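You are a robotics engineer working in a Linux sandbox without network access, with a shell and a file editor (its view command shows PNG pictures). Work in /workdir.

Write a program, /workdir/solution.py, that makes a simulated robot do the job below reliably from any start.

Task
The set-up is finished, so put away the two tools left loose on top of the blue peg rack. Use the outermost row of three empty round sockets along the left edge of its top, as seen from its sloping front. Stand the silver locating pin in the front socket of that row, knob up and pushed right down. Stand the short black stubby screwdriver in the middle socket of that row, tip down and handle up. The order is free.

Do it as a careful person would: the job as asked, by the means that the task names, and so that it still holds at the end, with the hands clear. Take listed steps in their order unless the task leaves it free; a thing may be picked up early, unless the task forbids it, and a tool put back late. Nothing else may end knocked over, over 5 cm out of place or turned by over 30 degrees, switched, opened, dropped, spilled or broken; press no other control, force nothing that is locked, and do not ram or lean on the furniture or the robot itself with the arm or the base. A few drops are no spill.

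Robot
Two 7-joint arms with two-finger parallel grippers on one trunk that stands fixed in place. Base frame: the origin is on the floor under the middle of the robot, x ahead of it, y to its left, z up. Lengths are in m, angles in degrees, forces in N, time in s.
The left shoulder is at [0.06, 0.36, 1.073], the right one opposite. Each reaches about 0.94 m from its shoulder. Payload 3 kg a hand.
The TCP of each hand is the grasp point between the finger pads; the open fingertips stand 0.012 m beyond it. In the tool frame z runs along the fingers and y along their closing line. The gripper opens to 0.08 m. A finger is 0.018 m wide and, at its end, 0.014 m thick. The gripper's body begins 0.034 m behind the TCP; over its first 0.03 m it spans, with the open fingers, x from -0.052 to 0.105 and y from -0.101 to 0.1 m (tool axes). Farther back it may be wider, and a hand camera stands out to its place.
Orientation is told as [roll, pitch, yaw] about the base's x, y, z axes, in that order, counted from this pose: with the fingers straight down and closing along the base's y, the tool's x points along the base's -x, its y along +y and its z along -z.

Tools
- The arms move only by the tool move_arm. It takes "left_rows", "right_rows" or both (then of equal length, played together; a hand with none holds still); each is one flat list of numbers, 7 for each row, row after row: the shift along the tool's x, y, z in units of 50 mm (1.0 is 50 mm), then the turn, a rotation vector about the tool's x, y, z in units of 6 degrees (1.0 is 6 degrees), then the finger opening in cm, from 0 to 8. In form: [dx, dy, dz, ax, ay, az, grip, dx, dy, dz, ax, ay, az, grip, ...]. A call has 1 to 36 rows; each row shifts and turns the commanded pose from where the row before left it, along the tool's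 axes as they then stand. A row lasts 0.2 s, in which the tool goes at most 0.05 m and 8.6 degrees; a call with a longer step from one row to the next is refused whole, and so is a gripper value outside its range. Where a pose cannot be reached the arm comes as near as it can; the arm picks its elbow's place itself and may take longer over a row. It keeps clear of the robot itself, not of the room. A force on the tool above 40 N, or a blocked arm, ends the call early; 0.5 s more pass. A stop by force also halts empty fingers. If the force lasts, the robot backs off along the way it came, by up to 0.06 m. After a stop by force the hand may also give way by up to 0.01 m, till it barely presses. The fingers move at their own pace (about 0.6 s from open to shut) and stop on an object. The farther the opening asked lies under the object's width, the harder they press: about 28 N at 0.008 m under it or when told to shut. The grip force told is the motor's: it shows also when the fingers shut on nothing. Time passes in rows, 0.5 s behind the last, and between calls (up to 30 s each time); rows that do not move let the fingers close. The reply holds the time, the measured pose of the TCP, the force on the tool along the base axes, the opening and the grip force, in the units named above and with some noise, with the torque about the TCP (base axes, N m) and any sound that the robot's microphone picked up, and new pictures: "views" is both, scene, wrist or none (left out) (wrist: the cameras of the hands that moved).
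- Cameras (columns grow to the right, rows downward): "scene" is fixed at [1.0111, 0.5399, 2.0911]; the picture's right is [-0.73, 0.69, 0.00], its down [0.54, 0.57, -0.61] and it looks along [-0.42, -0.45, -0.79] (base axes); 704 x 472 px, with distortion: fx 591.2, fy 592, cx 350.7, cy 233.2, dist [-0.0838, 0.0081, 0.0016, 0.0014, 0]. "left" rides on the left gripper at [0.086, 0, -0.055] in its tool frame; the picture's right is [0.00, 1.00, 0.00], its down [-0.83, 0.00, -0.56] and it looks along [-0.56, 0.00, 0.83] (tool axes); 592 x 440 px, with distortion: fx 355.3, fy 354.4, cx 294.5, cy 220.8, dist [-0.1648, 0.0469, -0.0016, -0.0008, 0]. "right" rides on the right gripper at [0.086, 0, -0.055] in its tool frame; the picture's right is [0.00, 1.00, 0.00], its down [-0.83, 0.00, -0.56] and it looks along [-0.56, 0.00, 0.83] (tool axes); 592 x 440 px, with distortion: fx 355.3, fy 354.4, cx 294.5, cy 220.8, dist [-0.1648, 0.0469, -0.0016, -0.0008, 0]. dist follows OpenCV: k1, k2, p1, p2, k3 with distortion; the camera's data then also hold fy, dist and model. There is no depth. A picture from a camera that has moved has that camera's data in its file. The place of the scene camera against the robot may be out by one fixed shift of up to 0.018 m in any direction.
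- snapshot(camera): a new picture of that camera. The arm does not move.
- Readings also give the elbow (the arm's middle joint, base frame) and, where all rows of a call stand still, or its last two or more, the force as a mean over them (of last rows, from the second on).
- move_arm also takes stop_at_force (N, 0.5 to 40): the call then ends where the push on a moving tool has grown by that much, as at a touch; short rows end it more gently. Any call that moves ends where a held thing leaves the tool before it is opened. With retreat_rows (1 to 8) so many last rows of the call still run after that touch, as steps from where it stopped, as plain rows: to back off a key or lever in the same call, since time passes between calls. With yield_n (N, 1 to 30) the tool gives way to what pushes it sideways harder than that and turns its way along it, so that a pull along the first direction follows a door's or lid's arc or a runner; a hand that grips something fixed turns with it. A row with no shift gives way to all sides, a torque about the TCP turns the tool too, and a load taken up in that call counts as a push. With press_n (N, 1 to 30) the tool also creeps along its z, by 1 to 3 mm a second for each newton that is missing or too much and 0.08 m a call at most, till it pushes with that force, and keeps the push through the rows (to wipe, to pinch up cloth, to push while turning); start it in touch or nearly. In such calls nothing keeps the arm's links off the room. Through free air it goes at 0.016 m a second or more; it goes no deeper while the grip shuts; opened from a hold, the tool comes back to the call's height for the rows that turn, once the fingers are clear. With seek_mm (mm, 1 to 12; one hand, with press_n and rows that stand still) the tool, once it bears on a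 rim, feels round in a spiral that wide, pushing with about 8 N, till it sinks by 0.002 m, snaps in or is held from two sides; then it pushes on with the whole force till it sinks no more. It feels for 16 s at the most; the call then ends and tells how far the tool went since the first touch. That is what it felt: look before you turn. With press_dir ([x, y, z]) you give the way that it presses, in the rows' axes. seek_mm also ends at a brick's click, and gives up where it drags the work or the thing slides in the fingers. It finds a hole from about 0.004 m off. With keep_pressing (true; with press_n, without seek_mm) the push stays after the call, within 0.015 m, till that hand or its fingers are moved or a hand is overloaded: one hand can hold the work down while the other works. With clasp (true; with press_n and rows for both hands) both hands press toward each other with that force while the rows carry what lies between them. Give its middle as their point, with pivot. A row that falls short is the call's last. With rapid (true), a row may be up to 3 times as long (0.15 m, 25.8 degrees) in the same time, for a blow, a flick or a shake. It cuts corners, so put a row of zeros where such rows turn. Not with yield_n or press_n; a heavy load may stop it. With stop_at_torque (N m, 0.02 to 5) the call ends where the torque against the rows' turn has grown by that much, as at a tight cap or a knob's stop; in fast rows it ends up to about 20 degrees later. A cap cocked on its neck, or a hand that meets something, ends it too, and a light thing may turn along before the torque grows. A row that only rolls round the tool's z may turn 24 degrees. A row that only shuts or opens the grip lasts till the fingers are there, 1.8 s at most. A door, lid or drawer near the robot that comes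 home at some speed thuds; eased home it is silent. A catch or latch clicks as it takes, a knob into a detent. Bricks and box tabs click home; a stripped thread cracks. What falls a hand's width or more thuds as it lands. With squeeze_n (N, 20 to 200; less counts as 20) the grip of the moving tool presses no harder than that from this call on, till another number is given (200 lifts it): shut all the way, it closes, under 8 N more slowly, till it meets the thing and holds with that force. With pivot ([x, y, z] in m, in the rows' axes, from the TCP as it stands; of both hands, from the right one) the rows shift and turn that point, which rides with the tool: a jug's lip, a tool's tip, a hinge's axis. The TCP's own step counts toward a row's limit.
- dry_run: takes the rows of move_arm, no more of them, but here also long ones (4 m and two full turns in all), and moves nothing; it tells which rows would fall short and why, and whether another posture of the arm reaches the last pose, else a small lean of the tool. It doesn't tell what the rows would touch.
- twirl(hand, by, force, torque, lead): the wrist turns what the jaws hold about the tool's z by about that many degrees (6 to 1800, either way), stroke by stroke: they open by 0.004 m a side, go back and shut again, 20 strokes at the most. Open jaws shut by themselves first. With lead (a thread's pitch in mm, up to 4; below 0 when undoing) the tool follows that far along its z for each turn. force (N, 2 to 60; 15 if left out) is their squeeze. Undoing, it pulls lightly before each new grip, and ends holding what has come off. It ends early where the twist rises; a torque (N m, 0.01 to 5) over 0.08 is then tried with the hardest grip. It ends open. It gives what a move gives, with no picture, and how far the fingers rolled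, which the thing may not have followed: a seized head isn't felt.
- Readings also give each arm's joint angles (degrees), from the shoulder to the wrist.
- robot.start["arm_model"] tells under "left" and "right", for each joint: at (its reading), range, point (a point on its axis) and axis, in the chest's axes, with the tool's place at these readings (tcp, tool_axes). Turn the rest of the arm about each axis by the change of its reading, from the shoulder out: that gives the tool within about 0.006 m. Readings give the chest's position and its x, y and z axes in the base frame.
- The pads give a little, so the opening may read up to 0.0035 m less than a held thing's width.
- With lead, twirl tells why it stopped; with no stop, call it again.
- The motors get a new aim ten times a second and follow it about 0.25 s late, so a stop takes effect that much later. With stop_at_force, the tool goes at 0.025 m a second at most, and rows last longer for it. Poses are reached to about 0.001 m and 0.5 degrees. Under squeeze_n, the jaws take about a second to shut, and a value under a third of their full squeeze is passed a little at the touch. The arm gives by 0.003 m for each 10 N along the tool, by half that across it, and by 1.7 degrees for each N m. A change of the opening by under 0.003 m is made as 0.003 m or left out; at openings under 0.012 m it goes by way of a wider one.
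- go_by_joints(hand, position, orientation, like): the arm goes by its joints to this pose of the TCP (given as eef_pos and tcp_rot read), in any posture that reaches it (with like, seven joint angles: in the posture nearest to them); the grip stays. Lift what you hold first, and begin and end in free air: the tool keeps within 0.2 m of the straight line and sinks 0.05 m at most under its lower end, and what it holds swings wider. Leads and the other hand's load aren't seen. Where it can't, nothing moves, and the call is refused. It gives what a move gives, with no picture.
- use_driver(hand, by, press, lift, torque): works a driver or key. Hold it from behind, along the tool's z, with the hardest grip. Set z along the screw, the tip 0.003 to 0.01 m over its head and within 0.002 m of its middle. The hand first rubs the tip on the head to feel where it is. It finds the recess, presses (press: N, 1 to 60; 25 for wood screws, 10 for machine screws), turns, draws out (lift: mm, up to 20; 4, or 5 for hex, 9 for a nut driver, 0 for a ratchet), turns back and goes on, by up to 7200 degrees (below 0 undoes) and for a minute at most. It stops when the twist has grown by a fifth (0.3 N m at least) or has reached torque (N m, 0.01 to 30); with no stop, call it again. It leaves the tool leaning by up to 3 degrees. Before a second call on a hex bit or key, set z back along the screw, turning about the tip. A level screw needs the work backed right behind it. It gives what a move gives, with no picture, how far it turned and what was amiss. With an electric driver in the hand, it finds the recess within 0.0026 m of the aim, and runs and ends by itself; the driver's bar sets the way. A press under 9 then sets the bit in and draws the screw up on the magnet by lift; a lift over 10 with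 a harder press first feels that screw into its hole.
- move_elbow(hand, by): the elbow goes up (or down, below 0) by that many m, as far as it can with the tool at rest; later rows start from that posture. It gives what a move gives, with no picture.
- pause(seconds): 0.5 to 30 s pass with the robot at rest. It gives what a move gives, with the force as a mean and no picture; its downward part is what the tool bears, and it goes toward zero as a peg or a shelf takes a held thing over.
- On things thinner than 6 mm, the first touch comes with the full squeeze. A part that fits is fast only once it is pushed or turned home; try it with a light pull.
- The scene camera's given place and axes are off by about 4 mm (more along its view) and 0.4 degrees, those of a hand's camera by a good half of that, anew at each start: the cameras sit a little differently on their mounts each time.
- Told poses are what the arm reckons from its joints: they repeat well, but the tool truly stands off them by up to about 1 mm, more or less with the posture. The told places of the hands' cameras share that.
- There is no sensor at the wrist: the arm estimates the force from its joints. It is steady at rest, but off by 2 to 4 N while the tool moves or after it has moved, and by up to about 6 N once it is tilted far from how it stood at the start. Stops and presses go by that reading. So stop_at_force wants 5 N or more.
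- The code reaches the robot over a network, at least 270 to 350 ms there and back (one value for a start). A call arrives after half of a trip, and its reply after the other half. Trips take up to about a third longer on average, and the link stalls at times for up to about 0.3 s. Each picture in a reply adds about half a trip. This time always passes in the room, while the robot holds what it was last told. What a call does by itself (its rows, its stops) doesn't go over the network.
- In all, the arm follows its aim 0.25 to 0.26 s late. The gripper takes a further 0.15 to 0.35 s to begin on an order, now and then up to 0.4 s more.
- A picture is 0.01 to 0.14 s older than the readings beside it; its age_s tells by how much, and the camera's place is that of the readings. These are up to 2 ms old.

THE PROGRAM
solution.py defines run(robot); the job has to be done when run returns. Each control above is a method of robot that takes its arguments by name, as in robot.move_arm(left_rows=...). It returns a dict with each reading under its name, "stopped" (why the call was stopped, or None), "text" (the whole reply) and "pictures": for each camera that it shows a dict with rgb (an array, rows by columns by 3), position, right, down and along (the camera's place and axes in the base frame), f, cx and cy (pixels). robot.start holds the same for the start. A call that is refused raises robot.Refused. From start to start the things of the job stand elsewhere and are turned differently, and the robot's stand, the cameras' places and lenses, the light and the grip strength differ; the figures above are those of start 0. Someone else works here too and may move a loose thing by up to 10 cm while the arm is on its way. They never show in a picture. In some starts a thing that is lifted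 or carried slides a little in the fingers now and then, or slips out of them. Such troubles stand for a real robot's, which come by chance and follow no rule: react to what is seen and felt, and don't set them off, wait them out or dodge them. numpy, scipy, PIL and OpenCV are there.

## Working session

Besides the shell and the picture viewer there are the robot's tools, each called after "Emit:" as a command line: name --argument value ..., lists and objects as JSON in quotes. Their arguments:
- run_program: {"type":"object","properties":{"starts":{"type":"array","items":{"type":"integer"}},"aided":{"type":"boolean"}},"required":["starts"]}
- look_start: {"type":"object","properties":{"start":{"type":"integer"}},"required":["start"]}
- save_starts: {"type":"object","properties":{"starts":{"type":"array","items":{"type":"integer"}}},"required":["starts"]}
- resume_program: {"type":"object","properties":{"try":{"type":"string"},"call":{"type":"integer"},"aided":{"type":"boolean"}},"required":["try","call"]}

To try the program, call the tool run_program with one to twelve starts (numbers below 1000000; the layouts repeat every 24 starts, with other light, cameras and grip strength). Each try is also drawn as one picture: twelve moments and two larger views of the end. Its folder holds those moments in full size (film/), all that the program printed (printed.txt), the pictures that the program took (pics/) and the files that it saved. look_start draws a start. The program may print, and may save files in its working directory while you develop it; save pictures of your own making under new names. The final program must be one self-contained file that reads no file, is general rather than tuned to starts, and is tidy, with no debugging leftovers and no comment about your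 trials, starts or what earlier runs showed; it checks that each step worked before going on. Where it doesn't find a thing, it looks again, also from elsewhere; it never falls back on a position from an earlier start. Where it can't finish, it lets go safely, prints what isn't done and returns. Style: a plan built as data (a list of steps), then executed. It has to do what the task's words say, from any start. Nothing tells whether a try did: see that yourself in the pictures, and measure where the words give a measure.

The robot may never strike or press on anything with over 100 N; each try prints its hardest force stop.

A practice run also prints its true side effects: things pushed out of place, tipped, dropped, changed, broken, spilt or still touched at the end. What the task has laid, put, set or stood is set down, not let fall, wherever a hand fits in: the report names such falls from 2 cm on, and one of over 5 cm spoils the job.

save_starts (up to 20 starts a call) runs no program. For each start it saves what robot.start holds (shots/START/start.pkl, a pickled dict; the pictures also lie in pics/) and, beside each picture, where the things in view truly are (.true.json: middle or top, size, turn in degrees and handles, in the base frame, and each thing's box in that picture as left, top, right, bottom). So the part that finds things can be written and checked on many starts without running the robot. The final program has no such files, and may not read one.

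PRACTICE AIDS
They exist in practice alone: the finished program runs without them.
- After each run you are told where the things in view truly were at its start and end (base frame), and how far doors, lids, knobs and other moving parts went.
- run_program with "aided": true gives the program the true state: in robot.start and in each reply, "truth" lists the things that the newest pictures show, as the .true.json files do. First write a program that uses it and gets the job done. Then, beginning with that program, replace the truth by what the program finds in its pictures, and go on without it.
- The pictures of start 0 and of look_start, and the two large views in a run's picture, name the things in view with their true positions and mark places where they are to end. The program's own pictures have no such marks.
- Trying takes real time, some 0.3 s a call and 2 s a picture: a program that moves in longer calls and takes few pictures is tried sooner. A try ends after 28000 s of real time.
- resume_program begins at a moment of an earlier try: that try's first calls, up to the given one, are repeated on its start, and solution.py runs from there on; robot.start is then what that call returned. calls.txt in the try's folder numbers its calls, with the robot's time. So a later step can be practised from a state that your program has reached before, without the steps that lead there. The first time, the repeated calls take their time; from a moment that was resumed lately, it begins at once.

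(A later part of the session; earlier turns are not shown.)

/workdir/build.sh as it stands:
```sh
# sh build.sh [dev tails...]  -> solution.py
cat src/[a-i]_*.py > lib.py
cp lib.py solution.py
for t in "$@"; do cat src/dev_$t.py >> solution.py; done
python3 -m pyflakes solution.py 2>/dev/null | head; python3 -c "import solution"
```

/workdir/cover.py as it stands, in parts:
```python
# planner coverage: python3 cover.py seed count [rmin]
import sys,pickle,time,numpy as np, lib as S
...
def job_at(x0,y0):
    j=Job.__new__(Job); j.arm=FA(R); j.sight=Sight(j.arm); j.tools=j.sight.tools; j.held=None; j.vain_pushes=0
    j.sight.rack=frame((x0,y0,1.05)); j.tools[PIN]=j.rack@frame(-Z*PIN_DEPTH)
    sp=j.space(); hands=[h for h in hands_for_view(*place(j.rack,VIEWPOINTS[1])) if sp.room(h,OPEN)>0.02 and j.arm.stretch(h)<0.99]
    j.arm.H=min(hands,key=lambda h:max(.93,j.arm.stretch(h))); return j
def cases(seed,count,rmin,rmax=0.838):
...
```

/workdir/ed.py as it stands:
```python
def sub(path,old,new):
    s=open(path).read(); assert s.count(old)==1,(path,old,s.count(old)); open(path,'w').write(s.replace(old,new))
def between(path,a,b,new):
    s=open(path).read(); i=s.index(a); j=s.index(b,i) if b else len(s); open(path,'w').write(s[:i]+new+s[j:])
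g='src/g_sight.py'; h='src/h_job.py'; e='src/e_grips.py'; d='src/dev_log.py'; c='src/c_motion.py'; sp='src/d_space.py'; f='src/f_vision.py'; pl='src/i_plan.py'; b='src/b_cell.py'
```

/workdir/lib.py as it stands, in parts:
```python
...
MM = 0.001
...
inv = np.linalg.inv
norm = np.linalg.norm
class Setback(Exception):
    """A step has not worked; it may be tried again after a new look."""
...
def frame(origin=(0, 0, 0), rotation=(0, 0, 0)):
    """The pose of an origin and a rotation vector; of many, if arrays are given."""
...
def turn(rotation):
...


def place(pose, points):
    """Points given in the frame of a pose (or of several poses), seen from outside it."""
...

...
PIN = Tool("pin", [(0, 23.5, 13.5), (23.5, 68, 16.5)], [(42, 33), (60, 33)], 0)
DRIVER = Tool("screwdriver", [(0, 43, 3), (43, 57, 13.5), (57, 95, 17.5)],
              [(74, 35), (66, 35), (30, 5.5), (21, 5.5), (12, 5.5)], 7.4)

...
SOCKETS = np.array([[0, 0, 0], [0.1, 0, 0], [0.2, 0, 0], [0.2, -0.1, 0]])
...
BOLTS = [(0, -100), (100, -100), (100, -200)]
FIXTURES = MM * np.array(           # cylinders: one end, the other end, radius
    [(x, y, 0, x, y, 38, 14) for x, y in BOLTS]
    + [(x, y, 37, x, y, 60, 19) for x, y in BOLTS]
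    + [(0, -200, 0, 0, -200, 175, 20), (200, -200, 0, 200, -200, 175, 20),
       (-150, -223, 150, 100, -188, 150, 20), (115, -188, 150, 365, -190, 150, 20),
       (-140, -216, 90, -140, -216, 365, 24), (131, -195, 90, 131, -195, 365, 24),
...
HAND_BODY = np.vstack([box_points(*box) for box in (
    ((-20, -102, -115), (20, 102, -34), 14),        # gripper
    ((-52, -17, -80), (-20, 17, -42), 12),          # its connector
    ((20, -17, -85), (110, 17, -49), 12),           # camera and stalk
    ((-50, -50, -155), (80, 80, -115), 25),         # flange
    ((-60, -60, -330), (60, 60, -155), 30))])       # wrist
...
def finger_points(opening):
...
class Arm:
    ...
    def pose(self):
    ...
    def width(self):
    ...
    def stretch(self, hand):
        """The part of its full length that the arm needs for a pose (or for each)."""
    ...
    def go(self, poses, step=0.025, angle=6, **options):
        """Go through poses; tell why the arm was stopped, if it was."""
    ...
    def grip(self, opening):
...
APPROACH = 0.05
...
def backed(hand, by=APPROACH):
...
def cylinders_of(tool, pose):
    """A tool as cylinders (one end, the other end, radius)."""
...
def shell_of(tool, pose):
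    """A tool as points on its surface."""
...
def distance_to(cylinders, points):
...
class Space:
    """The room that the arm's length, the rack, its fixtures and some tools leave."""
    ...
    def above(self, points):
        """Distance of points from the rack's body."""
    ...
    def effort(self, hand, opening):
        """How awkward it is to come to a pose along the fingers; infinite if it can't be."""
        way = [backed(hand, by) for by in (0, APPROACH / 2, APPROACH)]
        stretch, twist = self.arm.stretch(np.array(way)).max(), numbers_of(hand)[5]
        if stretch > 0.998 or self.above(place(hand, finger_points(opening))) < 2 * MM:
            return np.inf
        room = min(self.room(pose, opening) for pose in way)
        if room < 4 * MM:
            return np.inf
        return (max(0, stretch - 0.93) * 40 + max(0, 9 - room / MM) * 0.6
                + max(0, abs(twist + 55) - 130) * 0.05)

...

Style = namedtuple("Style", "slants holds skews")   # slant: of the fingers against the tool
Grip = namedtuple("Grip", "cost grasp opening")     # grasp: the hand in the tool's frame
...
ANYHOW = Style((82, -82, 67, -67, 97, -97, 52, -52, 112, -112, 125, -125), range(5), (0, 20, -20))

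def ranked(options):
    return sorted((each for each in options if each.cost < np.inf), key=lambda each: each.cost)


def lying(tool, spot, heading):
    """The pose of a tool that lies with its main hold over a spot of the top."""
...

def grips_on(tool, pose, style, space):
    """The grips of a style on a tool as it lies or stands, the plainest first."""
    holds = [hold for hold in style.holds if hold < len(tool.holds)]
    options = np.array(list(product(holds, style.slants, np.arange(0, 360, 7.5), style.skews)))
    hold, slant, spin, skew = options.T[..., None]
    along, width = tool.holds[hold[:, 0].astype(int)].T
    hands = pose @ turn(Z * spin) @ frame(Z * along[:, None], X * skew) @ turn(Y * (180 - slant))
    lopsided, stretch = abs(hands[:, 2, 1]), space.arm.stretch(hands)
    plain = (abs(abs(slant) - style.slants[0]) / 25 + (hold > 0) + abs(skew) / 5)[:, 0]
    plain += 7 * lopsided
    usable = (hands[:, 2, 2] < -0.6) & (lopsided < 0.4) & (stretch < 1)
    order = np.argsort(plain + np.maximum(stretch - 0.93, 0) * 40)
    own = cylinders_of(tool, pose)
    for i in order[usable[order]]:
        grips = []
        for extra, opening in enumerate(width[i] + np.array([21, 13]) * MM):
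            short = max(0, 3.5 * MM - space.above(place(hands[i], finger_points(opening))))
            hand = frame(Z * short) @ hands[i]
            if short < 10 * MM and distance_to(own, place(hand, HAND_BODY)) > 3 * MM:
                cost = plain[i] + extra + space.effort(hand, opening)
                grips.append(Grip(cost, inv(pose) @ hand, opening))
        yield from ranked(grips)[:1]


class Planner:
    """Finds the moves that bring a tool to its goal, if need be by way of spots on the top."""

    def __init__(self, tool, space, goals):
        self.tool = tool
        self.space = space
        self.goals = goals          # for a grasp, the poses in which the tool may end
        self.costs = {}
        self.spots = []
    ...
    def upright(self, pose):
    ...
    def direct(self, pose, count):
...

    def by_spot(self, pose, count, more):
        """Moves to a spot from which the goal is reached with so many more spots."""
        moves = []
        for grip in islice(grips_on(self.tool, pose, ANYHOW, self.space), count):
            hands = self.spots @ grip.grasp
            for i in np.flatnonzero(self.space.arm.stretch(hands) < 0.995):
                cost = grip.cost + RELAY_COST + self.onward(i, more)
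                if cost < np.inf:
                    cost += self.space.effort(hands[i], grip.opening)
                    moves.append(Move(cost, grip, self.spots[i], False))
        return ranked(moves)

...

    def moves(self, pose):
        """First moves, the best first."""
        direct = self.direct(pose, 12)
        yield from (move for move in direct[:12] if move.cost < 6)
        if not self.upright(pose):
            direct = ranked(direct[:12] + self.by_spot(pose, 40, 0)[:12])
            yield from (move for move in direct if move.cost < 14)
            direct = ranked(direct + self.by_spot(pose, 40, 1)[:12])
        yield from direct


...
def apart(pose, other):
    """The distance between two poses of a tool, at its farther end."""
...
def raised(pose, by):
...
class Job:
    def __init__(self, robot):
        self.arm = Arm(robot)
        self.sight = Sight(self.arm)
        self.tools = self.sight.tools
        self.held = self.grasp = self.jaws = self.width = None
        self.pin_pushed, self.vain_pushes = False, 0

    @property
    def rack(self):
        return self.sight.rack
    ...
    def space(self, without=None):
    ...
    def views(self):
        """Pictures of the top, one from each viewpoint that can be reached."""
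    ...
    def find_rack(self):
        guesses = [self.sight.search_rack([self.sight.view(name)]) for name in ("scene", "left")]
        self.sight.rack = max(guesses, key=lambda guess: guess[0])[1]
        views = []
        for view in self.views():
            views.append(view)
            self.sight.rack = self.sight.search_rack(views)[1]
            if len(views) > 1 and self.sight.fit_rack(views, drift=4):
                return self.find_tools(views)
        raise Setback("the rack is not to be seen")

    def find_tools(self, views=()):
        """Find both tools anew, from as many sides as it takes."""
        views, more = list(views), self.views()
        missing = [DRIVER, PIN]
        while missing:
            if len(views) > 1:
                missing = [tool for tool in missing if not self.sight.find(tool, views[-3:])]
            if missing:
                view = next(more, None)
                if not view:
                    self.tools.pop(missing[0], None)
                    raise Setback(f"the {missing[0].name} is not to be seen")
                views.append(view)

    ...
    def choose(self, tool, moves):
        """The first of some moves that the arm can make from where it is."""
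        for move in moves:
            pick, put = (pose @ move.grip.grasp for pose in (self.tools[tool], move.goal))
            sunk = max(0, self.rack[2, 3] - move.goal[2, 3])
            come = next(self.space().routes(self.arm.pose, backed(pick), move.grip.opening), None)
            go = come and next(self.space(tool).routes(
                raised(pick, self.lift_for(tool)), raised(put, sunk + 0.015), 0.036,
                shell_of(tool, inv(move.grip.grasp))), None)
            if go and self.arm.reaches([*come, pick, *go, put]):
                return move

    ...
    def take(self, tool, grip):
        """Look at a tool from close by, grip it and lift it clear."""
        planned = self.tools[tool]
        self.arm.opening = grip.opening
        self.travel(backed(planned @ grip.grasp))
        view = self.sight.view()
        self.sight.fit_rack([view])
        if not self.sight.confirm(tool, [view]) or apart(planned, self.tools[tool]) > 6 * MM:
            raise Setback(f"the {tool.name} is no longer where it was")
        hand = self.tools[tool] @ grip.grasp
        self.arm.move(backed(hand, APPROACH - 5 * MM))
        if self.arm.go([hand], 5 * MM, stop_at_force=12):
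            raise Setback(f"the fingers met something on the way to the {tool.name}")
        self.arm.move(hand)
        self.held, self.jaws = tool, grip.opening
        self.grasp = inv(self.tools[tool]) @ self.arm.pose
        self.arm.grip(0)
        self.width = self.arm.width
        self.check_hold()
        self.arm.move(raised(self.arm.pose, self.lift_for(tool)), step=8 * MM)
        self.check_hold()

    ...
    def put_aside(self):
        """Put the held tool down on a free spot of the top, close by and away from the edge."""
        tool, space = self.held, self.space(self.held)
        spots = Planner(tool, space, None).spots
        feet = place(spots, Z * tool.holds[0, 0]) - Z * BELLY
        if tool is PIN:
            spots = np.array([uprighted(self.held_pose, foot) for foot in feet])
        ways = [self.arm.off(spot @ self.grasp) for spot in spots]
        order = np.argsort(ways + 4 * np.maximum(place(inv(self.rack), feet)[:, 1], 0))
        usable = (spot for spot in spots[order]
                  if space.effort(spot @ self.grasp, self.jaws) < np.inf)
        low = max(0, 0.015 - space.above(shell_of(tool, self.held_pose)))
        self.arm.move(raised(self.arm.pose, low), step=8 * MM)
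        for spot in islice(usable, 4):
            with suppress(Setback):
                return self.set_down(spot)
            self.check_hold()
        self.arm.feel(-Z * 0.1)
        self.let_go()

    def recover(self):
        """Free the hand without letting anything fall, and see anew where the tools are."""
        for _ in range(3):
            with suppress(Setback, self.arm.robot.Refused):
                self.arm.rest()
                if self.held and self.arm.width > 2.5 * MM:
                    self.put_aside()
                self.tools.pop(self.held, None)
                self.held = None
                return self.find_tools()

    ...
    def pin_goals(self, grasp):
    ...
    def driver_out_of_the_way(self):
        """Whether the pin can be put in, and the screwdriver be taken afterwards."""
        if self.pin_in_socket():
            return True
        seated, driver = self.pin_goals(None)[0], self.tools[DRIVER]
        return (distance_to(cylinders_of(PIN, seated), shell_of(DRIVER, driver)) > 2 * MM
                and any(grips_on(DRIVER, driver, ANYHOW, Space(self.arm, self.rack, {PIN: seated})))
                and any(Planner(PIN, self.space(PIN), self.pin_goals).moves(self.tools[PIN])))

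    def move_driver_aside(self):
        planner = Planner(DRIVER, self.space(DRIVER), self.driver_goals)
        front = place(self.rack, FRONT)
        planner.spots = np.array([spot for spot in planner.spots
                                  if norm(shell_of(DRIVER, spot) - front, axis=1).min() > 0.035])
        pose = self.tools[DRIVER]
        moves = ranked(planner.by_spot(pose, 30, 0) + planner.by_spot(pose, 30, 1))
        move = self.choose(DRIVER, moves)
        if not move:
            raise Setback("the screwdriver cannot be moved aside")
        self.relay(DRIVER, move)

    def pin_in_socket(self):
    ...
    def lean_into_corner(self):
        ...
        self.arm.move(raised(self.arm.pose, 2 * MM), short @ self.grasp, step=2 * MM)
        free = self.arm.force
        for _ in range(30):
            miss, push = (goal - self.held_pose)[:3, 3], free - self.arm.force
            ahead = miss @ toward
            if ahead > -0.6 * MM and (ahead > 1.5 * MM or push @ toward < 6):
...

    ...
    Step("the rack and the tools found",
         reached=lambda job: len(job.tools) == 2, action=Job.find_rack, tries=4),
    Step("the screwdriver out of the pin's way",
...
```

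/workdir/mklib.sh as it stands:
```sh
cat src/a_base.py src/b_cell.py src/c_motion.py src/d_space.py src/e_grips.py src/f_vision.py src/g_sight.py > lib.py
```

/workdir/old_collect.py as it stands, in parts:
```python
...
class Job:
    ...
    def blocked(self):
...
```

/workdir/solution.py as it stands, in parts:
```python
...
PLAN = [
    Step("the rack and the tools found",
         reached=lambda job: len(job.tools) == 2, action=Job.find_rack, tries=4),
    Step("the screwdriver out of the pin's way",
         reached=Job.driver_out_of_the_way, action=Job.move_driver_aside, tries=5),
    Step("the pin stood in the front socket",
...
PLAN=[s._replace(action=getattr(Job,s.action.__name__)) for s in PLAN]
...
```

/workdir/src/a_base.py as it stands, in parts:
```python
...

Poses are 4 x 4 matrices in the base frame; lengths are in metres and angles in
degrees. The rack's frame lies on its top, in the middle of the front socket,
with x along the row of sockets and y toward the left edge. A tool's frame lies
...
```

```bash
cd /workdir && python3 - <<'EOF'
from ed import *
sub(e,"""        grips = []
        for extra, opening in enumerate(width[i] + np.array([21, 13]) * MM):
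            short = max(0, 3.5 * MM - space.above(place(hands[i], finger_points(opening))))
            hand = frame(Z * short) @ hands[i]
            if short < 10 * MM and distance_to(own, place(hand, HAND_BODY)) > 3 * MM:
                cost""","""        grips = []
        for extra, opening in enumerate(width[i] + np.array([21, 13]) * MM):
            short = max(0, 3.5 * MM - space.above(place(hands[i], finger_points(opening))))
            hand = frame(Z * short) @ hands[i]
            if short < 10 * MM and fits_around(own, hand, width[i]):
                cost""")
sub(e,'''def grips_on(tool''','''def fits_around(cylinders, hand, width):
    """Whether a hand comes to grip a tool without meeting it elsewhere."""
    thicker = cylinders[2 * cylinders[:, 6] > width + 3 * MM]
    way = np.array([backed(hand, by) for by in np.linspace(0, APPROACH, 6)])
    fingers = place(way, finger_points(width)).reshape(-1, 3)
    return (distance_to(cylinders, place(hand, HAND_BODY)) > 3 * MM
            and (not len(thicker) or distance_to(thicker, fingers) > 3 * MM))


def grips_on(tool''')
EOF
sh build.sh; cat > diag.py <<'EOF'
from cover import *
F=[(0.651,0.2,179,-93,19),(0.701,0.1,124,-67,357),(0.601,0.15,224,-113,163),(0.651,0.2,188,-102,211),(0.651,0.15,143,-88,310),(0.601,0.2,202,-118,3),(0.651,0.05,131,-58,159),(0.651,0.15,181,-68,254),(0.701,0.2,166,-45,295),(.701,.1,124,-34,346)]
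rng=np.random.default_rng(0)
def mk(c):
    x0,y0,x,y,hd=c; d=np.array([np.cos(np.radians(hd)),np.sin(np.radians(hd)),0]); return x0,y0,x/1000,y/1000,hd,lying(DRIVER,np.array([x,y,0])/1000+d*0.026,hd)
if __name__=='__main__':
  for c in F:
    x0,y0,x,y,hd,p=mk(c); j=job_at(x0,y0); pose=j.rack@p; sp=j.space(DRIVER)
    n=len(list(grips_on(DRIVER,pose,ANYHOW,sp)))
    # brute force
    N=400000; hold=rng.integers(0,6,N); al=np.array([82,74,66,30,21,12])[hold]*MM; w=np.where(hold<3,35,5.5)*MM
    slant=rng.uniform(25,150,N)*rng.choice([-1,1],N); spin=rng.uniform(0,360,N); skew=rng.uniform(-45,45,N)
    H=pose@turn(Z*spin[:,None])@frame(Z*al[:,None],X*skew[:,None])@turn(Y*(180-slant[:,None]))
    ok=np.flatnonzero((H[:,2,2]<-0.4)&(abs(H[:,2,1])<0.65)&(j.arm.stretch(H)<0.998)); out=[]; own=cylinders_of(DRIVER,pose)
    plain=7*abs(H[:,2,1])+abs(skew)/5
    for i in ok[np.argsort(plain[ok])][:6000]:
        op=w[i]+.013; short=max(0,3.5*MM-sp.above(place(H[i],finger_points(op)))); hand=frame(Z*short)@H[i]
        if short<10*MM and sp.effort(hand,op)<np.inf and fits_around(own,hand,w[i]):
            out.append(f"[{plain[i]:.1f} h{al[i]*1000:.0f} sl{slant[i]:.0f} sk{skew[i]:.0f} lop{abs(H[i,2,1]):.2f} dn{-H[i,2,2]:.2f} up{short*1000:.0f}]")
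            if len(out)>=40: break
    print(c,n,len(ok),len(out),*out[:3],flush=True)
EOF
export OMP_NUM_THREADS=1 OPENBLAS_NUM_THREADS=1; time python3 diag.py
```

```text
(0.651, 0.2, 179, -93, 19) 0 39231 0
(0.701, 0.1, 124, -67, 357) 0 34133 1 [1.9 h82 sl-106 sk1 lop0.24 dn0.89 up10]
(0.601, 0.15, 224, -113, 163) 0 33193 1 [3.8 h66 sl40 sk19 lop0.00 dn0.74 up4]
(0.651, 0.2, 188, -102, 211) 0 32428 0
(0.651, 0.15, 143, -88, 310) 0 44367 3 [2.4 h82 sl-105 sk4 lop0.22 dn0.91 up9] [2.7 h82 sl-108 sk6 lop0.22 dn0.89 up9] [3.2 h82 sl105 sk-9 lop0.21 dn0.91 up9]
(0.601, 0.2, 202, -118, 3) 0 44070 0
(0.651, 0.05, 131, -58, 159) 0 38482 1 [3.5 h82 sl64 sk13 lop0.13 dn0.93 up6]
(0.651, 0.15, 181, -68, 254) 0 32875 12 [2.6 h74 sl-127 sk10 lop0.09 dn0.70 up6] [2.6 h74 sl-124 sk7 lop0.18 dn0.72 up9] [2.9 h74 sl-129 sk11 lop0.12 dn0.67 up7]
(0.701, 0.2, 166, -45, 295) 6 31634 40 [0.2 h21 sl112 sk-1 lop0.01 dn0.87 up10] [0.2 h21 sl-110 sk1 lop0.02 dn0.89 up10] [0.4 h21 sl105 sk2 lop0.00 dn0.92 up9]
(0.701, 0.1, 124, -34, 346) 2 38158 9 [1.0 h12 sl-97 sk-4 lop0.02 dn0.97 up10] [1.7 h21 sl-108 sk-7 lop0.03 dn0.90 up10] [1.7 h21 sl-107 sk-8 lop0.03 dn0.91 up10]
real	0m31.667s
user	0m30.408s
sys	0m1.236s
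```

```bash
cd /workdir && python3 - <<'EOF'
s=open('diag.py').read()
s=s.replace("    ok=np.flatnonzero","    up=rng.uniform(0,9,N)*MM; H=frame(Z*up[:,None])@H\n    ok=np.flatnonzero")
s=s.replace("plain=7*abs(H[:,2,1])+abs(skew)/5","plain=7*abs(H[:,2,1])+abs(skew)/5").replace("[:6000]","[:40000]").replace("if short<10*MM","if short+up[i]<10*MM").replace("up{short*1000:.0f}","up{(short+up[i])*1000:.0f}")
open('diag.py','w').write(s)
EOF
export OMP_NUM_THREADS=1 OPENBLAS_NUM_THREADS=1; time python3 diag.py
```

```text
(0.651, 0.2, 179, -93, 19) 0 38977 40 [4.8 h82 sl-103 sk-17 lop0.21 dn0.89 up9] [6.0 h82 sl-105 sk-24 lop0.17 dn0.87 up8] [6.0 h82 sl-94 sk-24 lop0.16 dn0.95 up7]
(0.701, 0.1, 124, -67, 357) 0 33744 1 [1.4 h82 sl109 sk-0 lop0.19 dn0.88 up9]
(0.601, 0.15, 224, -113, 163) 0 32934 40 [3.9 h66 sl38 sk19 lop0.02 dn0.71 up4] [4.0 h66 sl41 sk20 lop0.01 dn0.76 up4] [4.5 h66 sl40 sk21 lop0.04 dn0.73 up5]
(0.651, 0.2, 188, -102, 211) 0 32172 0
(0.651, 0.15, 143, -88, 310) 0 43951 13 [2.8 h82 sl108 sk-6 lop0.22 dn0.89 up9] [5.0 h12 sl99 sk24 lop0.01 dn0.95 up10] [5.4 h12 sl97 sk26 lop0.01 dn0.96 up10]
(0.601, 0.2, 202, -118, 3) 0 43948 40 [7.6 h82 sl-127 sk-31 lop0.19 dn0.60 up8] [7.7 h82 sl-125 sk-34 lop0.12 dn0.66 up6] [7.8 h82 sl-121 sk-31 lop0.23 dn0.65 up10]
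(0.651, 0.05, 131, -58, 159) 0 38376 40 [4.4 h82 sl70 sk16 lop0.18 dn0.95 up7] [4.7 h82 sl75 sk16 lop0.21 dn0.96 up8] [4.9 h82 sl71 sk20 lop0.12 dn0.97 up7]
(0.651, 0.15, 181, -68, 254) 0 32342 29 [1.7 h74 sl-119 sk2 lop0.20 dn0.78 up10] [2.1 h74 sl-126 sk5 lop0.17 dn0.71 up9] [2.2 h66 sl-130 sk6 lop0.14 dn0.65 up9]
(0.701, 0.2, 166, -45, 295) 6 31193 40 [0.1 h21 sl-109 sk-0 lop0.01 dn0.90 up9] [0.2 h21 sl-121 sk0 lop0.02 dn0.78 up10] [0.2 h21 sl-126 sk0 lop0.03 dn0.72 up10]
(0.701, 0.1, 124, -34, 346) 2 37781 40 [1.1 h12 sl-97 sk-5 lop0.01 dn0.97 up10] [1.8 h82 sl104 sk1 lop0.24 dn0.90 up10] [1.9 h82 sl-104 sk1 lop0.24 dn0.90 up10]
real	1m16.122s
user	1m14.443s
sys	0m1.507s
```

```bash
cd /workdir && python3 - <<'EOF'
from ed import *
sub(b,"[(74, 35), (66, 35), (30, 5.5), (21, 5.5), (12, 5.5)], 7.4)","[(74, 35), (66, 35), (30, 5.5), (21, 5.5), (12, 5.5), (82, 35)], 7.4)")
between(e,"Style = namedtuple","def ranked",'''# A style lists the choices for a grip. Slants (along the tool) and skews (across it) are angles
# of the fingers against the tool's axis; lifts raise the grip by so many millimetres.
Style = namedtuple("Style", "holds slants skews lifts")
Grip = namedtuple("Grip", "cost grasp opening")     # grasp: the hand in the tool's frame
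Move = namedtuple("Move", "cost grip goal final")


def either_way(*angles):
    return list(dict.fromkeys(sign * angle for angle in angles for sign in (1, -1)))


RELAY_COST = 3
FROM_ABOVE = Style([0, 1], either_way(0, 12, 24, 36), [0], [0])
UPRIGHTING = Style([0], [48, 42, 55, 62], [0], [0])
ANYHOW = Style(range(5), either_way(82, 67, 97, 52, 112, 125), either_way(0, 20), [0])
CRAMPED = Style(range(6), either_way(82, *range(40, 131, 6)), either_way(0, 8, 16, 24, 32), [4, 9])


''')
between(e,"    options = np.array(list(product(holds","class Planner",'''    options = product(holds, style.slants, style.skews, style.lifts, np.arange(0, 360, 7.5))
    hold, slant, skew, lift, spin = np.array(list(options)).T[..., None]
    along, width = tool.holds[hold[:, 0].astype(int)].T
    hands = pose @ turn(Z * spin) @ frame(Z * along[:, None], X * skew) @ turn(Y * (180 - slant))
    hands[:, :3, 3] += Z * lift * MM
    lopsided, stretch = abs(hands[:, 2, 1]), space.arm.stretch(hands)
    plain = abs(abs(slant) - style.slants[0]) / 25 + (hold > 0) + abs(skew) / 5 + lift / 5
    plain = plain[:, 0] + 7 * lopsided
    usable = (hands[:, 2, 2] < -0.6) & (lopsided < 0.4) & (stretch < 1)
    order = np.argsort(plain + np.maximum(stretch - 0.93, 0) * 40)
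    own = cylinders_of(tool, pose)
    for i in order[usable[order]]:
        grips = []
        for extra, opening in enumerate(width[i] + np.array([21, 13]) * MM):
            short = max(0, 3.5 * MM - space.above(place(hands[i], finger_points(opening))))
            hand = frame(Z * short) @ hands[i]
            cost = plain[i] + extra + space.effort(hand, opening)
            if cost < np.inf and short / MM + lift[i, 0] < 10 and fits_around(own, hand, width[i]):
                grips.append(Grip(cost, inv(pose) @ hand, opening))
        yield from ranked(grips)[:1]


''')
sub(e,"def by_spot(self, pose, count, more):","def by_spot(self, pose, count, more, style=ANYHOW):")
sub(e,"islice(grips_on(self.tool, pose, ANYHOW, self.space), count)","islice(grips_on(self.tool, pose, style, self.space), count)")
between(e,"    def moves(self, pose):",None,'''    def detours(self, pose):
        """Moves to a spot; first with plain grips, then with those for a cramped place."""
        for style in (ANYHOW, CRAMPED):
            for more in (0, 1):
                yield from self.by_spot(pose, 40, more, style)[:24]

    def moves(self, pose):
        """First moves, the best first; the search is widened as more of them are asked for."""
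        moves = self.direct(pose, 12)[:12]
        if self.upright(pose):
            yield from moves
            return
        for more, bound in enumerate((6, 14)):
            yield from (move for move in moves if move.cost < bound)
            moves = ranked(moves + self.by_spot(pose, 40, more)[:12])
        yield from moves
        yield from self.detours(pose)
''')
sub(sp,'''        room = min(self.room(pose, opening) for pose in way)
        if room < 4 * MM:
            return np.inf
''','''        room = np.inf
        for pose in way:
            room = min(room, self.room(pose, opening))
            if room < 4 * MM:
                return np.inf
''')
sub(h,'''        pose = self.tools[DRIVER]
        moves = ranked(planner.by_spot(pose, 30, 0) + planner.by_spot(pose, 30, 1))
        move = self.choose(DRIVER, moves)
''','''        move = self.choose(DRIVER, planner.detours(self.tools[DRIVER]))
''')
sub(h,'''        self.pin_pushed, self.vain_pushes = False, 0

    @property
    def rack''','''        self.tools_found = False
        self.pin_pushed, self.vain_pushes = False, 0
        self.blocked = []           # poses of the hand that it could not get to

    @property
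    def rack''')
sub(h,'''        missing = [DRIVER, PIN]
''','''        missing, self.tools_found = [DRIVER, PIN], False
''')
sub(h,'''                    self.tools.pop(missing[0], None)
''','')
sub(h,'''                views.append(view)

    # ---- taking''','''                views.append(view)
        self.tools_found = True

    # ---- taking''')
sub(h,'''            sunk = max(0, self.rack''','''            if any(apart(pick, hand) < 8 * MM for hand in self.blocked):
                continue
            sunk = max(0, self.rack''')
sub(h,'''        if self.arm.go([hand], 5 * MM, stop_at_force=12):
''','''        free = self.arm.force
        if self.arm.go([hand], 5 * MM, stop_at_force=12) or norm(self.arm.force - free) > 14:
            self.blocked.append(hand)
''')
sub(h,'''        self.arm.move(raised(self.arm.pose, low), step=8 * MM)
        for spot in islice(usable, 4):
''','''        self.arm.go([raised(self.arm.pose, low)], step=8 * MM)
        for spot in islice(usable, 4):
''')
sub(h,'''        """Free the hand without letting anything fall, and see anew where the tools are."""
''','''        """Free the hand without letting anything fall, and see anew where the tools are."""
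        self.tools_found = False
''')
sub(pl,"lambda job: len(job.tools) == 2","lambda job: job.tools_found")
sub('cover.py',"j.vain_pushes=0","j.vain_pushes=0; j.blocked=[]")
EOF
sh build.sh; export OMP_NUM_THREADS=1 OPENBLAS_NUM_THREADS=1; time python3 cover.py 0 80 0.76
```

```text
ok   (0.651, 0.2) [179. -93.  19.] r 0.811 ['14@75', '1@74'] 12s
ok   (0.701, 0.15) [102.  26. 279.] r 0.766 ['13@13', '6@75'] 2s
ok   (0.701, 0.1) [148. -16.  60.] r 0.835 ['13@75', '1@75'] 1s
ok   (0.701, 0.1) [124. -34. 346.] r 0.820 ['29@75', '11@75', '1@75'] 18s
FAIL (0.701, 0.1) [124. -67. 357.] r 0.832 [] 20s
FAIL (0.651, 0.2) [ 188. -102.  211.] r 0.822 [] 15s
ok   (0.651, 0.1) [163. -39. 324.] r 0.811 ['15@75', '5@75'] 16s
ok   (0.651, 0.15) [143. -88. 310.] r 0.792 ['13@83', '0@74'] 16s
ok   (0.601, 0.2) [ 202. -118.    3.] r 0.794 ['20@83', '0@74'] 16s
ok   (0.651, 0.05) [180.   3. 275.] r 0.830 ['14@75', '2@75'] 2s
ok   (0.701, 0.2) [166. -45. 295.] r 0.832 ['15@22', '8@22', '1@75'] 15s
ok   (0.601, 0.15) [ 184. -108.  312.] r 0.792 ['14@67', '3@74', '0@74'] 31s
ok   (0.701, 0.1) [ 93.  -4. 332.] r 0.780 ['14@75', '6@75'] 4s
ok   (0.651, 0.05) [131. -58. 159.] r 0.811 ['13@83', '0@74'] 12s
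78 of 80 moves [ 0 21 54  3] mean t 4.2
real	2m49.334s
user	5m34.329s
sys	0m0.538s
```

```bash
cd /workdir; cat > cover2.py <<'EOF'
# whole plan with both tools anywhere
from cover import *
def case(seed):
    rng=np.random.default_rng(seed); x0,y0,x,y,hd,p=None,None,None,None,None,None
    while True:
        x0,y0,x,y,hd,p=cases(int(rng.integers(1e9)),1,0)[0]
        q=np.r_[rng.uniform((-.03,-.13),(.23,.034)),0]
        if np.hypot(x0+q[0]-.06,y0+q[1]-.36)>.838 or norm(SOCKETS-q,axis=1).min()<.028 or y<-.08: continue
        if distance_to(np.vstack([FIXTURES,cylinders_of(DRIVER,p)]),shell_of(PIN,frame(q)))>0.012: return x0,y0,x,y,hd,p,q
def solve(seed):
    x0,y0,x,y,hd,p,q=case(seed); j=job_at(x0,y0); j.tools[DRIVER]=j.rack@p; j.tools[PIN]=j.rack@frame(q); log=[]
    def relay(tool,m): log.append(f'{tool.name[0]}{m.cost:.0f}'); j.tools[tool]=m.goal; j.arm.H=backed(m.goal@m.grip.grasp)
    j.relay=relay; t=time.process_time()
    try:
        for _ in range(5):
            if j.driver_out_of_the_way(): break
            j.move_driver_aside()
        else: raise Setback('aside')
        for tool,goals in ((PIN,j.pin_goals),(DRIVER,j.driver_goals)):
            for _ in range(4):
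                m=j.choose(tool,Planner(tool,j.space(tool),goals).moves(j.tools[tool]))
                if not m: raise Setback(tool.name)
                relay(tool,m)
                if m.final: break
            else: raise Setback('loops')
        ok='ok'
    except Setback as e: ok='FAIL '+str(e)
    return ok,len(log),f"{ok} {x0,y0} drv {np.array([x*1000,y*1000,hd])} pin {q[:2]*1000} r {np.hypot(x0+q[0]-.06,y0+q[1]-.36):.3f} {log} {time.process_time()-t:.0f}s"
if __name__=='__main__':
    from multiprocessing import Pool
    res=Pool(2).map(solve,range(int(sys.argv[1]),int(sys.argv[2])),1)
    for ok,n,s in res:
        if ok!='ok' or n>4: print(s)
    print(sum(r[0]=='ok' for r in res),'of',len(res),np.bincount([r[1] for r in res]))
EOF
export OMP_NUM_THREADS=1 OPENBLAS_NUM_THREADS=1; time python3 cover2.py 0 150
```

```text
FAIL aside (0.651, 0.05) drv [154. -63. 277.] pin [  44. -121.] r 0.768 ['s10', 's4', 's4', 's4', 's4'] 12s
FAIL aside (0.701, 0.1) drv [ 64. -44. 177.] pin [  52. -110.] r 0.785 ['s10', 's4', 's4', 's4', 's4'] 18s
FAIL aside (0.701, 0.1) drv [ 83.  -1. 275.] pin [  55. -112.] r 0.789 ['s7', 's5', 's4', 's4', 's4'] 11s
FAIL aside (0.651, 0.1) drv [131.   6. 220.] pin [  49. -107.] r 0.738 ['s4', 's3', 's3', 's3', 's3'] 17s
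FAIL the screwdriver cannot be moved aside (0.701, 0.2) drv [157. -76. 312.] pin [171. -20.] r 0.831 [] 17s
FAIL aside (0.601, 0.15) drv [122.  24. 153.] pin [  50. -111.] r 0.672 ['s3', 's3', 's3', 's3', 's3'] 24s
FAIL the screwdriver cannot be moved aside (0.651, 0.05) drv [ -5. -54. 158.] pin [25. 20.] r 0.681 [] 22s
FAIL aside (0.651, 0.1) drv [161. -24. 353.] pin [  52. -105.] r 0.739 ['s5', 's3', 's3', 's3', 's3'] 15s
FAIL aside (0.701, 0.2) drv [124.   5. 170.] pin [  46. -116.] r 0.740 ['s5', 's4', 's4', 's4', 's4'] 15s
FAIL the screwdriver cannot be moved aside (0.651, 0.2) drv [216. -61. 240.] pin [162. -55.] r 0.783 [] 10s
140 of 150 [  3   0  32 101   7   7]
real	6m37.275s
user	13m0.717s
sys	0m0.874s
```

```bash
cd /workdir && python3 - <<'EOF'
from ed import *
between(h,'''        """Whether the pin can be put in, and''',"    def move_driver_aside",'''        """Whether the pin can be put in first, without shutting the screwdriver in."""
        if self.pin_in_socket():
            return True
        seated, driver = self.pin_goals(None)[0], self.tools[DRIVER]
        spaces = (Space(self.arm, self.rack, {PIN: pin}) for pin in (self.tools[PIN], seated))
        free_now, free_then = (any(grips_on(DRIVER, driver, ANYHOW, space)) for space in spaces)
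        return (distance_to(cylinders_of(PIN, seated), shell_of(DRIVER, driver)) > 2 * MM
                and (free_then or not free_now)
                and any(Planner(PIN, self.space(PIN), self.pin_goals).moves(self.tools[PIN])))

''')
s=open('cover2.py').read()
s=s.replace("or y<-.08: continue","or y<-.08 or min(np.hypot(q[0]*1000-a,q[1]*1000-b) for a,b in BOLTS)<55: continue")
open('cover2.py','w').write(s)
EOF
sh build.sh; export OMP_NUM_THREADS=1 OPENBLAS_NUM_THREADS=1; time python3 cover2.py 0 150
```

```text
FAIL the screwdriver cannot be moved aside (0.651, 0.05) drv [ -5. -54. 158.] pin [25. 20.] r 0.681 [] 25s
FAIL aside (0.701, 0.2) drv [ 61.  21. 289.] pin [  51. -126.] r 0.749 ['s4', 's4', 's4', 's4', 's4'] 16s
148 of 150 [  1   0  37 105   6   1]
real	6m22.348s
user	12m28.707s
sys	0m0.858s
```

```bash
cd /workdir; sh build.sh log
```

```text
(no output)
```

Emit:
resume_program --try "042_start135" --call 48 --aided true

```text
start 135: the program ran to its end; ended at 288 s after 79 calls; force stops 0; side effects: none; picture: runs/046_start135/film.png
truly, at the start (base frame, m): aluminium locating pin middle [0.719, 0.16, 1.084], turned 21.0 degrees; front end socket top [0.651, 0.15, 1.024], turned -90.0 degrees; stubby screwdriver middle [0.808, 0.146, 1.066], turned 77.0 degrees; centre end socket top [0.751, 0.15, 1.024], turned -90.0 degrees; black tube clamp screw middle [0.509, -0.066, 1.33], turned to 0.0 degrees (shut -540.0, open 4680.0); black tube clamp screw middle [0.524, -0.145, 1.334], turned to 0.0 degrees (shut -360.0, open 4860.0); black tube clamp head middle [0.517, -0.073, 1.194], turned to -0.0 degrees (shut -166.0, open 174.0); black tube clamp screw middle [0.517, -0.255, 1.331], turned to 0.0 degrees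 (shut -630.0, open 4590.0); black tube clamp head middle [0.528, -0.148, 1.197], turned to -0.0 degrees (shut -169.0, open 171.0); black tube clamp pad middle [0.52, -0.075, 1.154], slid to 0.0 (shut -0.007, open 0.053); black tube clamp pad middle [0.53, -0.149, 1.158], slid to 0.0 (shut -0.005, open 0.054); black tube clamp head middle [0.522, -0.254, 1.196], turned to 0.0 degrees (shut -170.0, open 170.0); black tube clamp screw middle [0.518, -0.341, 1.329], turned to 0.0 degrees (shut -810.0, open 4410.0); black tube clamp pad middle [0.524, -0.254, 1.155], slid to 0.0 (shut -0.008, open 0.052); black tube clamp arm middle [0.644, -0.051, 1.201], slid to 0.0 (shut -0.083, open 0.087); black tube clamp arm middle [0.657, -0.15, 1.201], slid to 0.0 (shut -0.073, open 0.097)
truly, at the end (base frame, m): aluminium locating pin middle [0.651, 0.15, 1.06], turned 80.0 degrees; front end socket top [0.651, 0.15, 1.024], turned -90.0 degrees; stubby screwdriver middle [0.737, 0.145, 1.072], turned 104.0 degrees; centre end socket top [0.751, 0.15, 1.024], turned -90.0 degrees; black tube clamp screw middle [0.509, -0.066, 1.33], turned to 0.0 degrees (shut -540.0, open 4680.0); black tube clamp screw middle [0.524, -0.145, 1.334], turned to 0.0 degrees (shut -360.0, open 4860.0); locking bolt head middle [0.651, 0.05, 1.097], turned to -0.0 degrees (shut 0.0, open 360.0); black tube clamp head middle [0.517, -0.073, 1.194], turned to -0.0 degrees (shut -166.0, open 174.0); locking bolt head middle [0.751, 0.05, 1.097], turned to -0.0 degrees (shut 0.0, open 360.0); black tube clamp screw middle [0.517, -0.255, 1.331], turned to 0.0 degrees (shut -630.0, open 4590.0); black tube clamp arm middle [0.644, -0.051, 1.201], slid to 0.0 (shut -0.083, open 0.087); black tube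 clamp head middle [0.528, -0.148, 1.197], turned to -0.0 degrees (shut -169.0, open 171.0); locking bolt middle [0.651, 0.05, 1.051], turned -60.0 degrees; black tube clamp middle [0.646, -0.051, 1.124], turned -80.0 degrees; black tube clamp pad middle [0.52, -0.075, 1.154], slid to 0.0 (shut -0.007, open 0.053); locking bolt middle [0.751, 0.05, 1.051], turned -60.0 degrees
truly, parts that move: black tube clamp screw turns from -540 (shut) to 4680 (open) degrees: 0 at the start, 0 to 0 on the way, 0 at the end; black tube clamp screw turns from -360 (shut) to 4860 (open) degrees: 0 at the start, 0 to 0 on the way, 0 at the end; black tube clamp head turns from -166 (shut) to 174 (open) degrees: -0 at the start, -0 to -0 on the way, -0 at the end; black tube clamp screw turns from -630 (shut) to 4590 (open) degrees: 0 at the start, 0 to 0 on the way, 0 at the end; black tube clamp head turns from -169 (shut) to 171 (open) degrees: -0 at the start, -0 to -0 on the way, -0 at the end; black tube clamp pad slides from -7 (shut) to 53 (open) mm: 0 at the start, 0 to 0 on the way, 0 at the end; black tube clamp pad slides from -5 (shut) to 54 (open) mm: 0 at the start, 0 to 0 on the way, 0 at the end; black tube clamp head turns from -170 (shut) to 170 (open) degrees: 0 at the start, 0 to 0 on the way, 0 at the end
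Done: the pin and the screwdriver stand in their sockets.
```

```bash
cd /workdir && cut -c1-260 runs/046_*/trace.txt
```

```text
[0 p0] __init__ None
[6 p4] find_tools scr [195.1 -23.2   6.8] tilt 83.1 to 254 | pin [  0.6   1.3 -22.2] tilt 1.1 to 244 scr2:0.43 pin2:0.2
[6 p4] find_rack [ 650.7  149.4 1049.2] mount [-1.3 -0.6 -0.5]
[13 p5] push_pin True felt 23.4 [ -0.8   0.3 -24. ] tilt 0.9 to 335 0.22
[13 p5] choose 15.7 False [-42.  -0.  80.] hold 67 [106.7  85.6   6.5] tilt 82.6 to 240
[21 p6] take w 0.0336 score 0.38
[26 p7] relay [103.5  86.6   6.3] tilt 83.0 to 243
[26 p7] choose 4.4 True [  28.   -7. -119.] hold 75 
[34 p8] take w 0.0357 score 0.36
[35 p9] look_at_hold [57.6  1.6 49.8] pitch 55.0 roll -1.2 slid/kept 0.33/0.34
[37 p10] look_at_hold [57.5  0.6 50.7] pitch 55.0 roll -0.8 slid/kept 0.32/0.28
[39 p11] look_at_hold [57.3  1.2 51. ] pitch 55.1 roll -0.9 slid/kept 0.32/0.29
[41 p11] correct_range -0.7 [ 94.9  -0.4 -25.5] tilt 2.7 to 214
[41 p11] gauge_tip [57.9  1.2 48.9] pitch 55.1 roll -0.9 slid/kept 0.32/0.29
[56 p11] lean_into_corner T[ 11.    0.  -25.3] rim[12.4 -0.1] lean[ 3.  -0.2] F[7.9 5.  1.2]
[67 p13] find_tools scr [ 89.6  -4.8 -25.7] tilt 3.4 to 238 | pin [ -0.4   0.5 -23.2] tilt 0.4 to 19 scr2:0.53 pin2:0.26
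Done: the pin and the screwdriver stand in their sockets.
```

```bash
cd /workdir && python3 - <<'EOF'
from ed import *
sub('src/a_base.py','''
Poses are 4 x 4''','''
The hand's camera finds the rack and the tools by their edges, also in the
fingers; touch tells the heights. PLAN, at the end of the file, lists the steps,
each with its check. After a setback the hand is freed and the robot looks anew.

Poses are 4 x 4''')
EOF
sh build.sh; awk 'length>100{print FNR": "$0}' solution.py; cp solution.py final_v2.py
```

```text
(no output)
```

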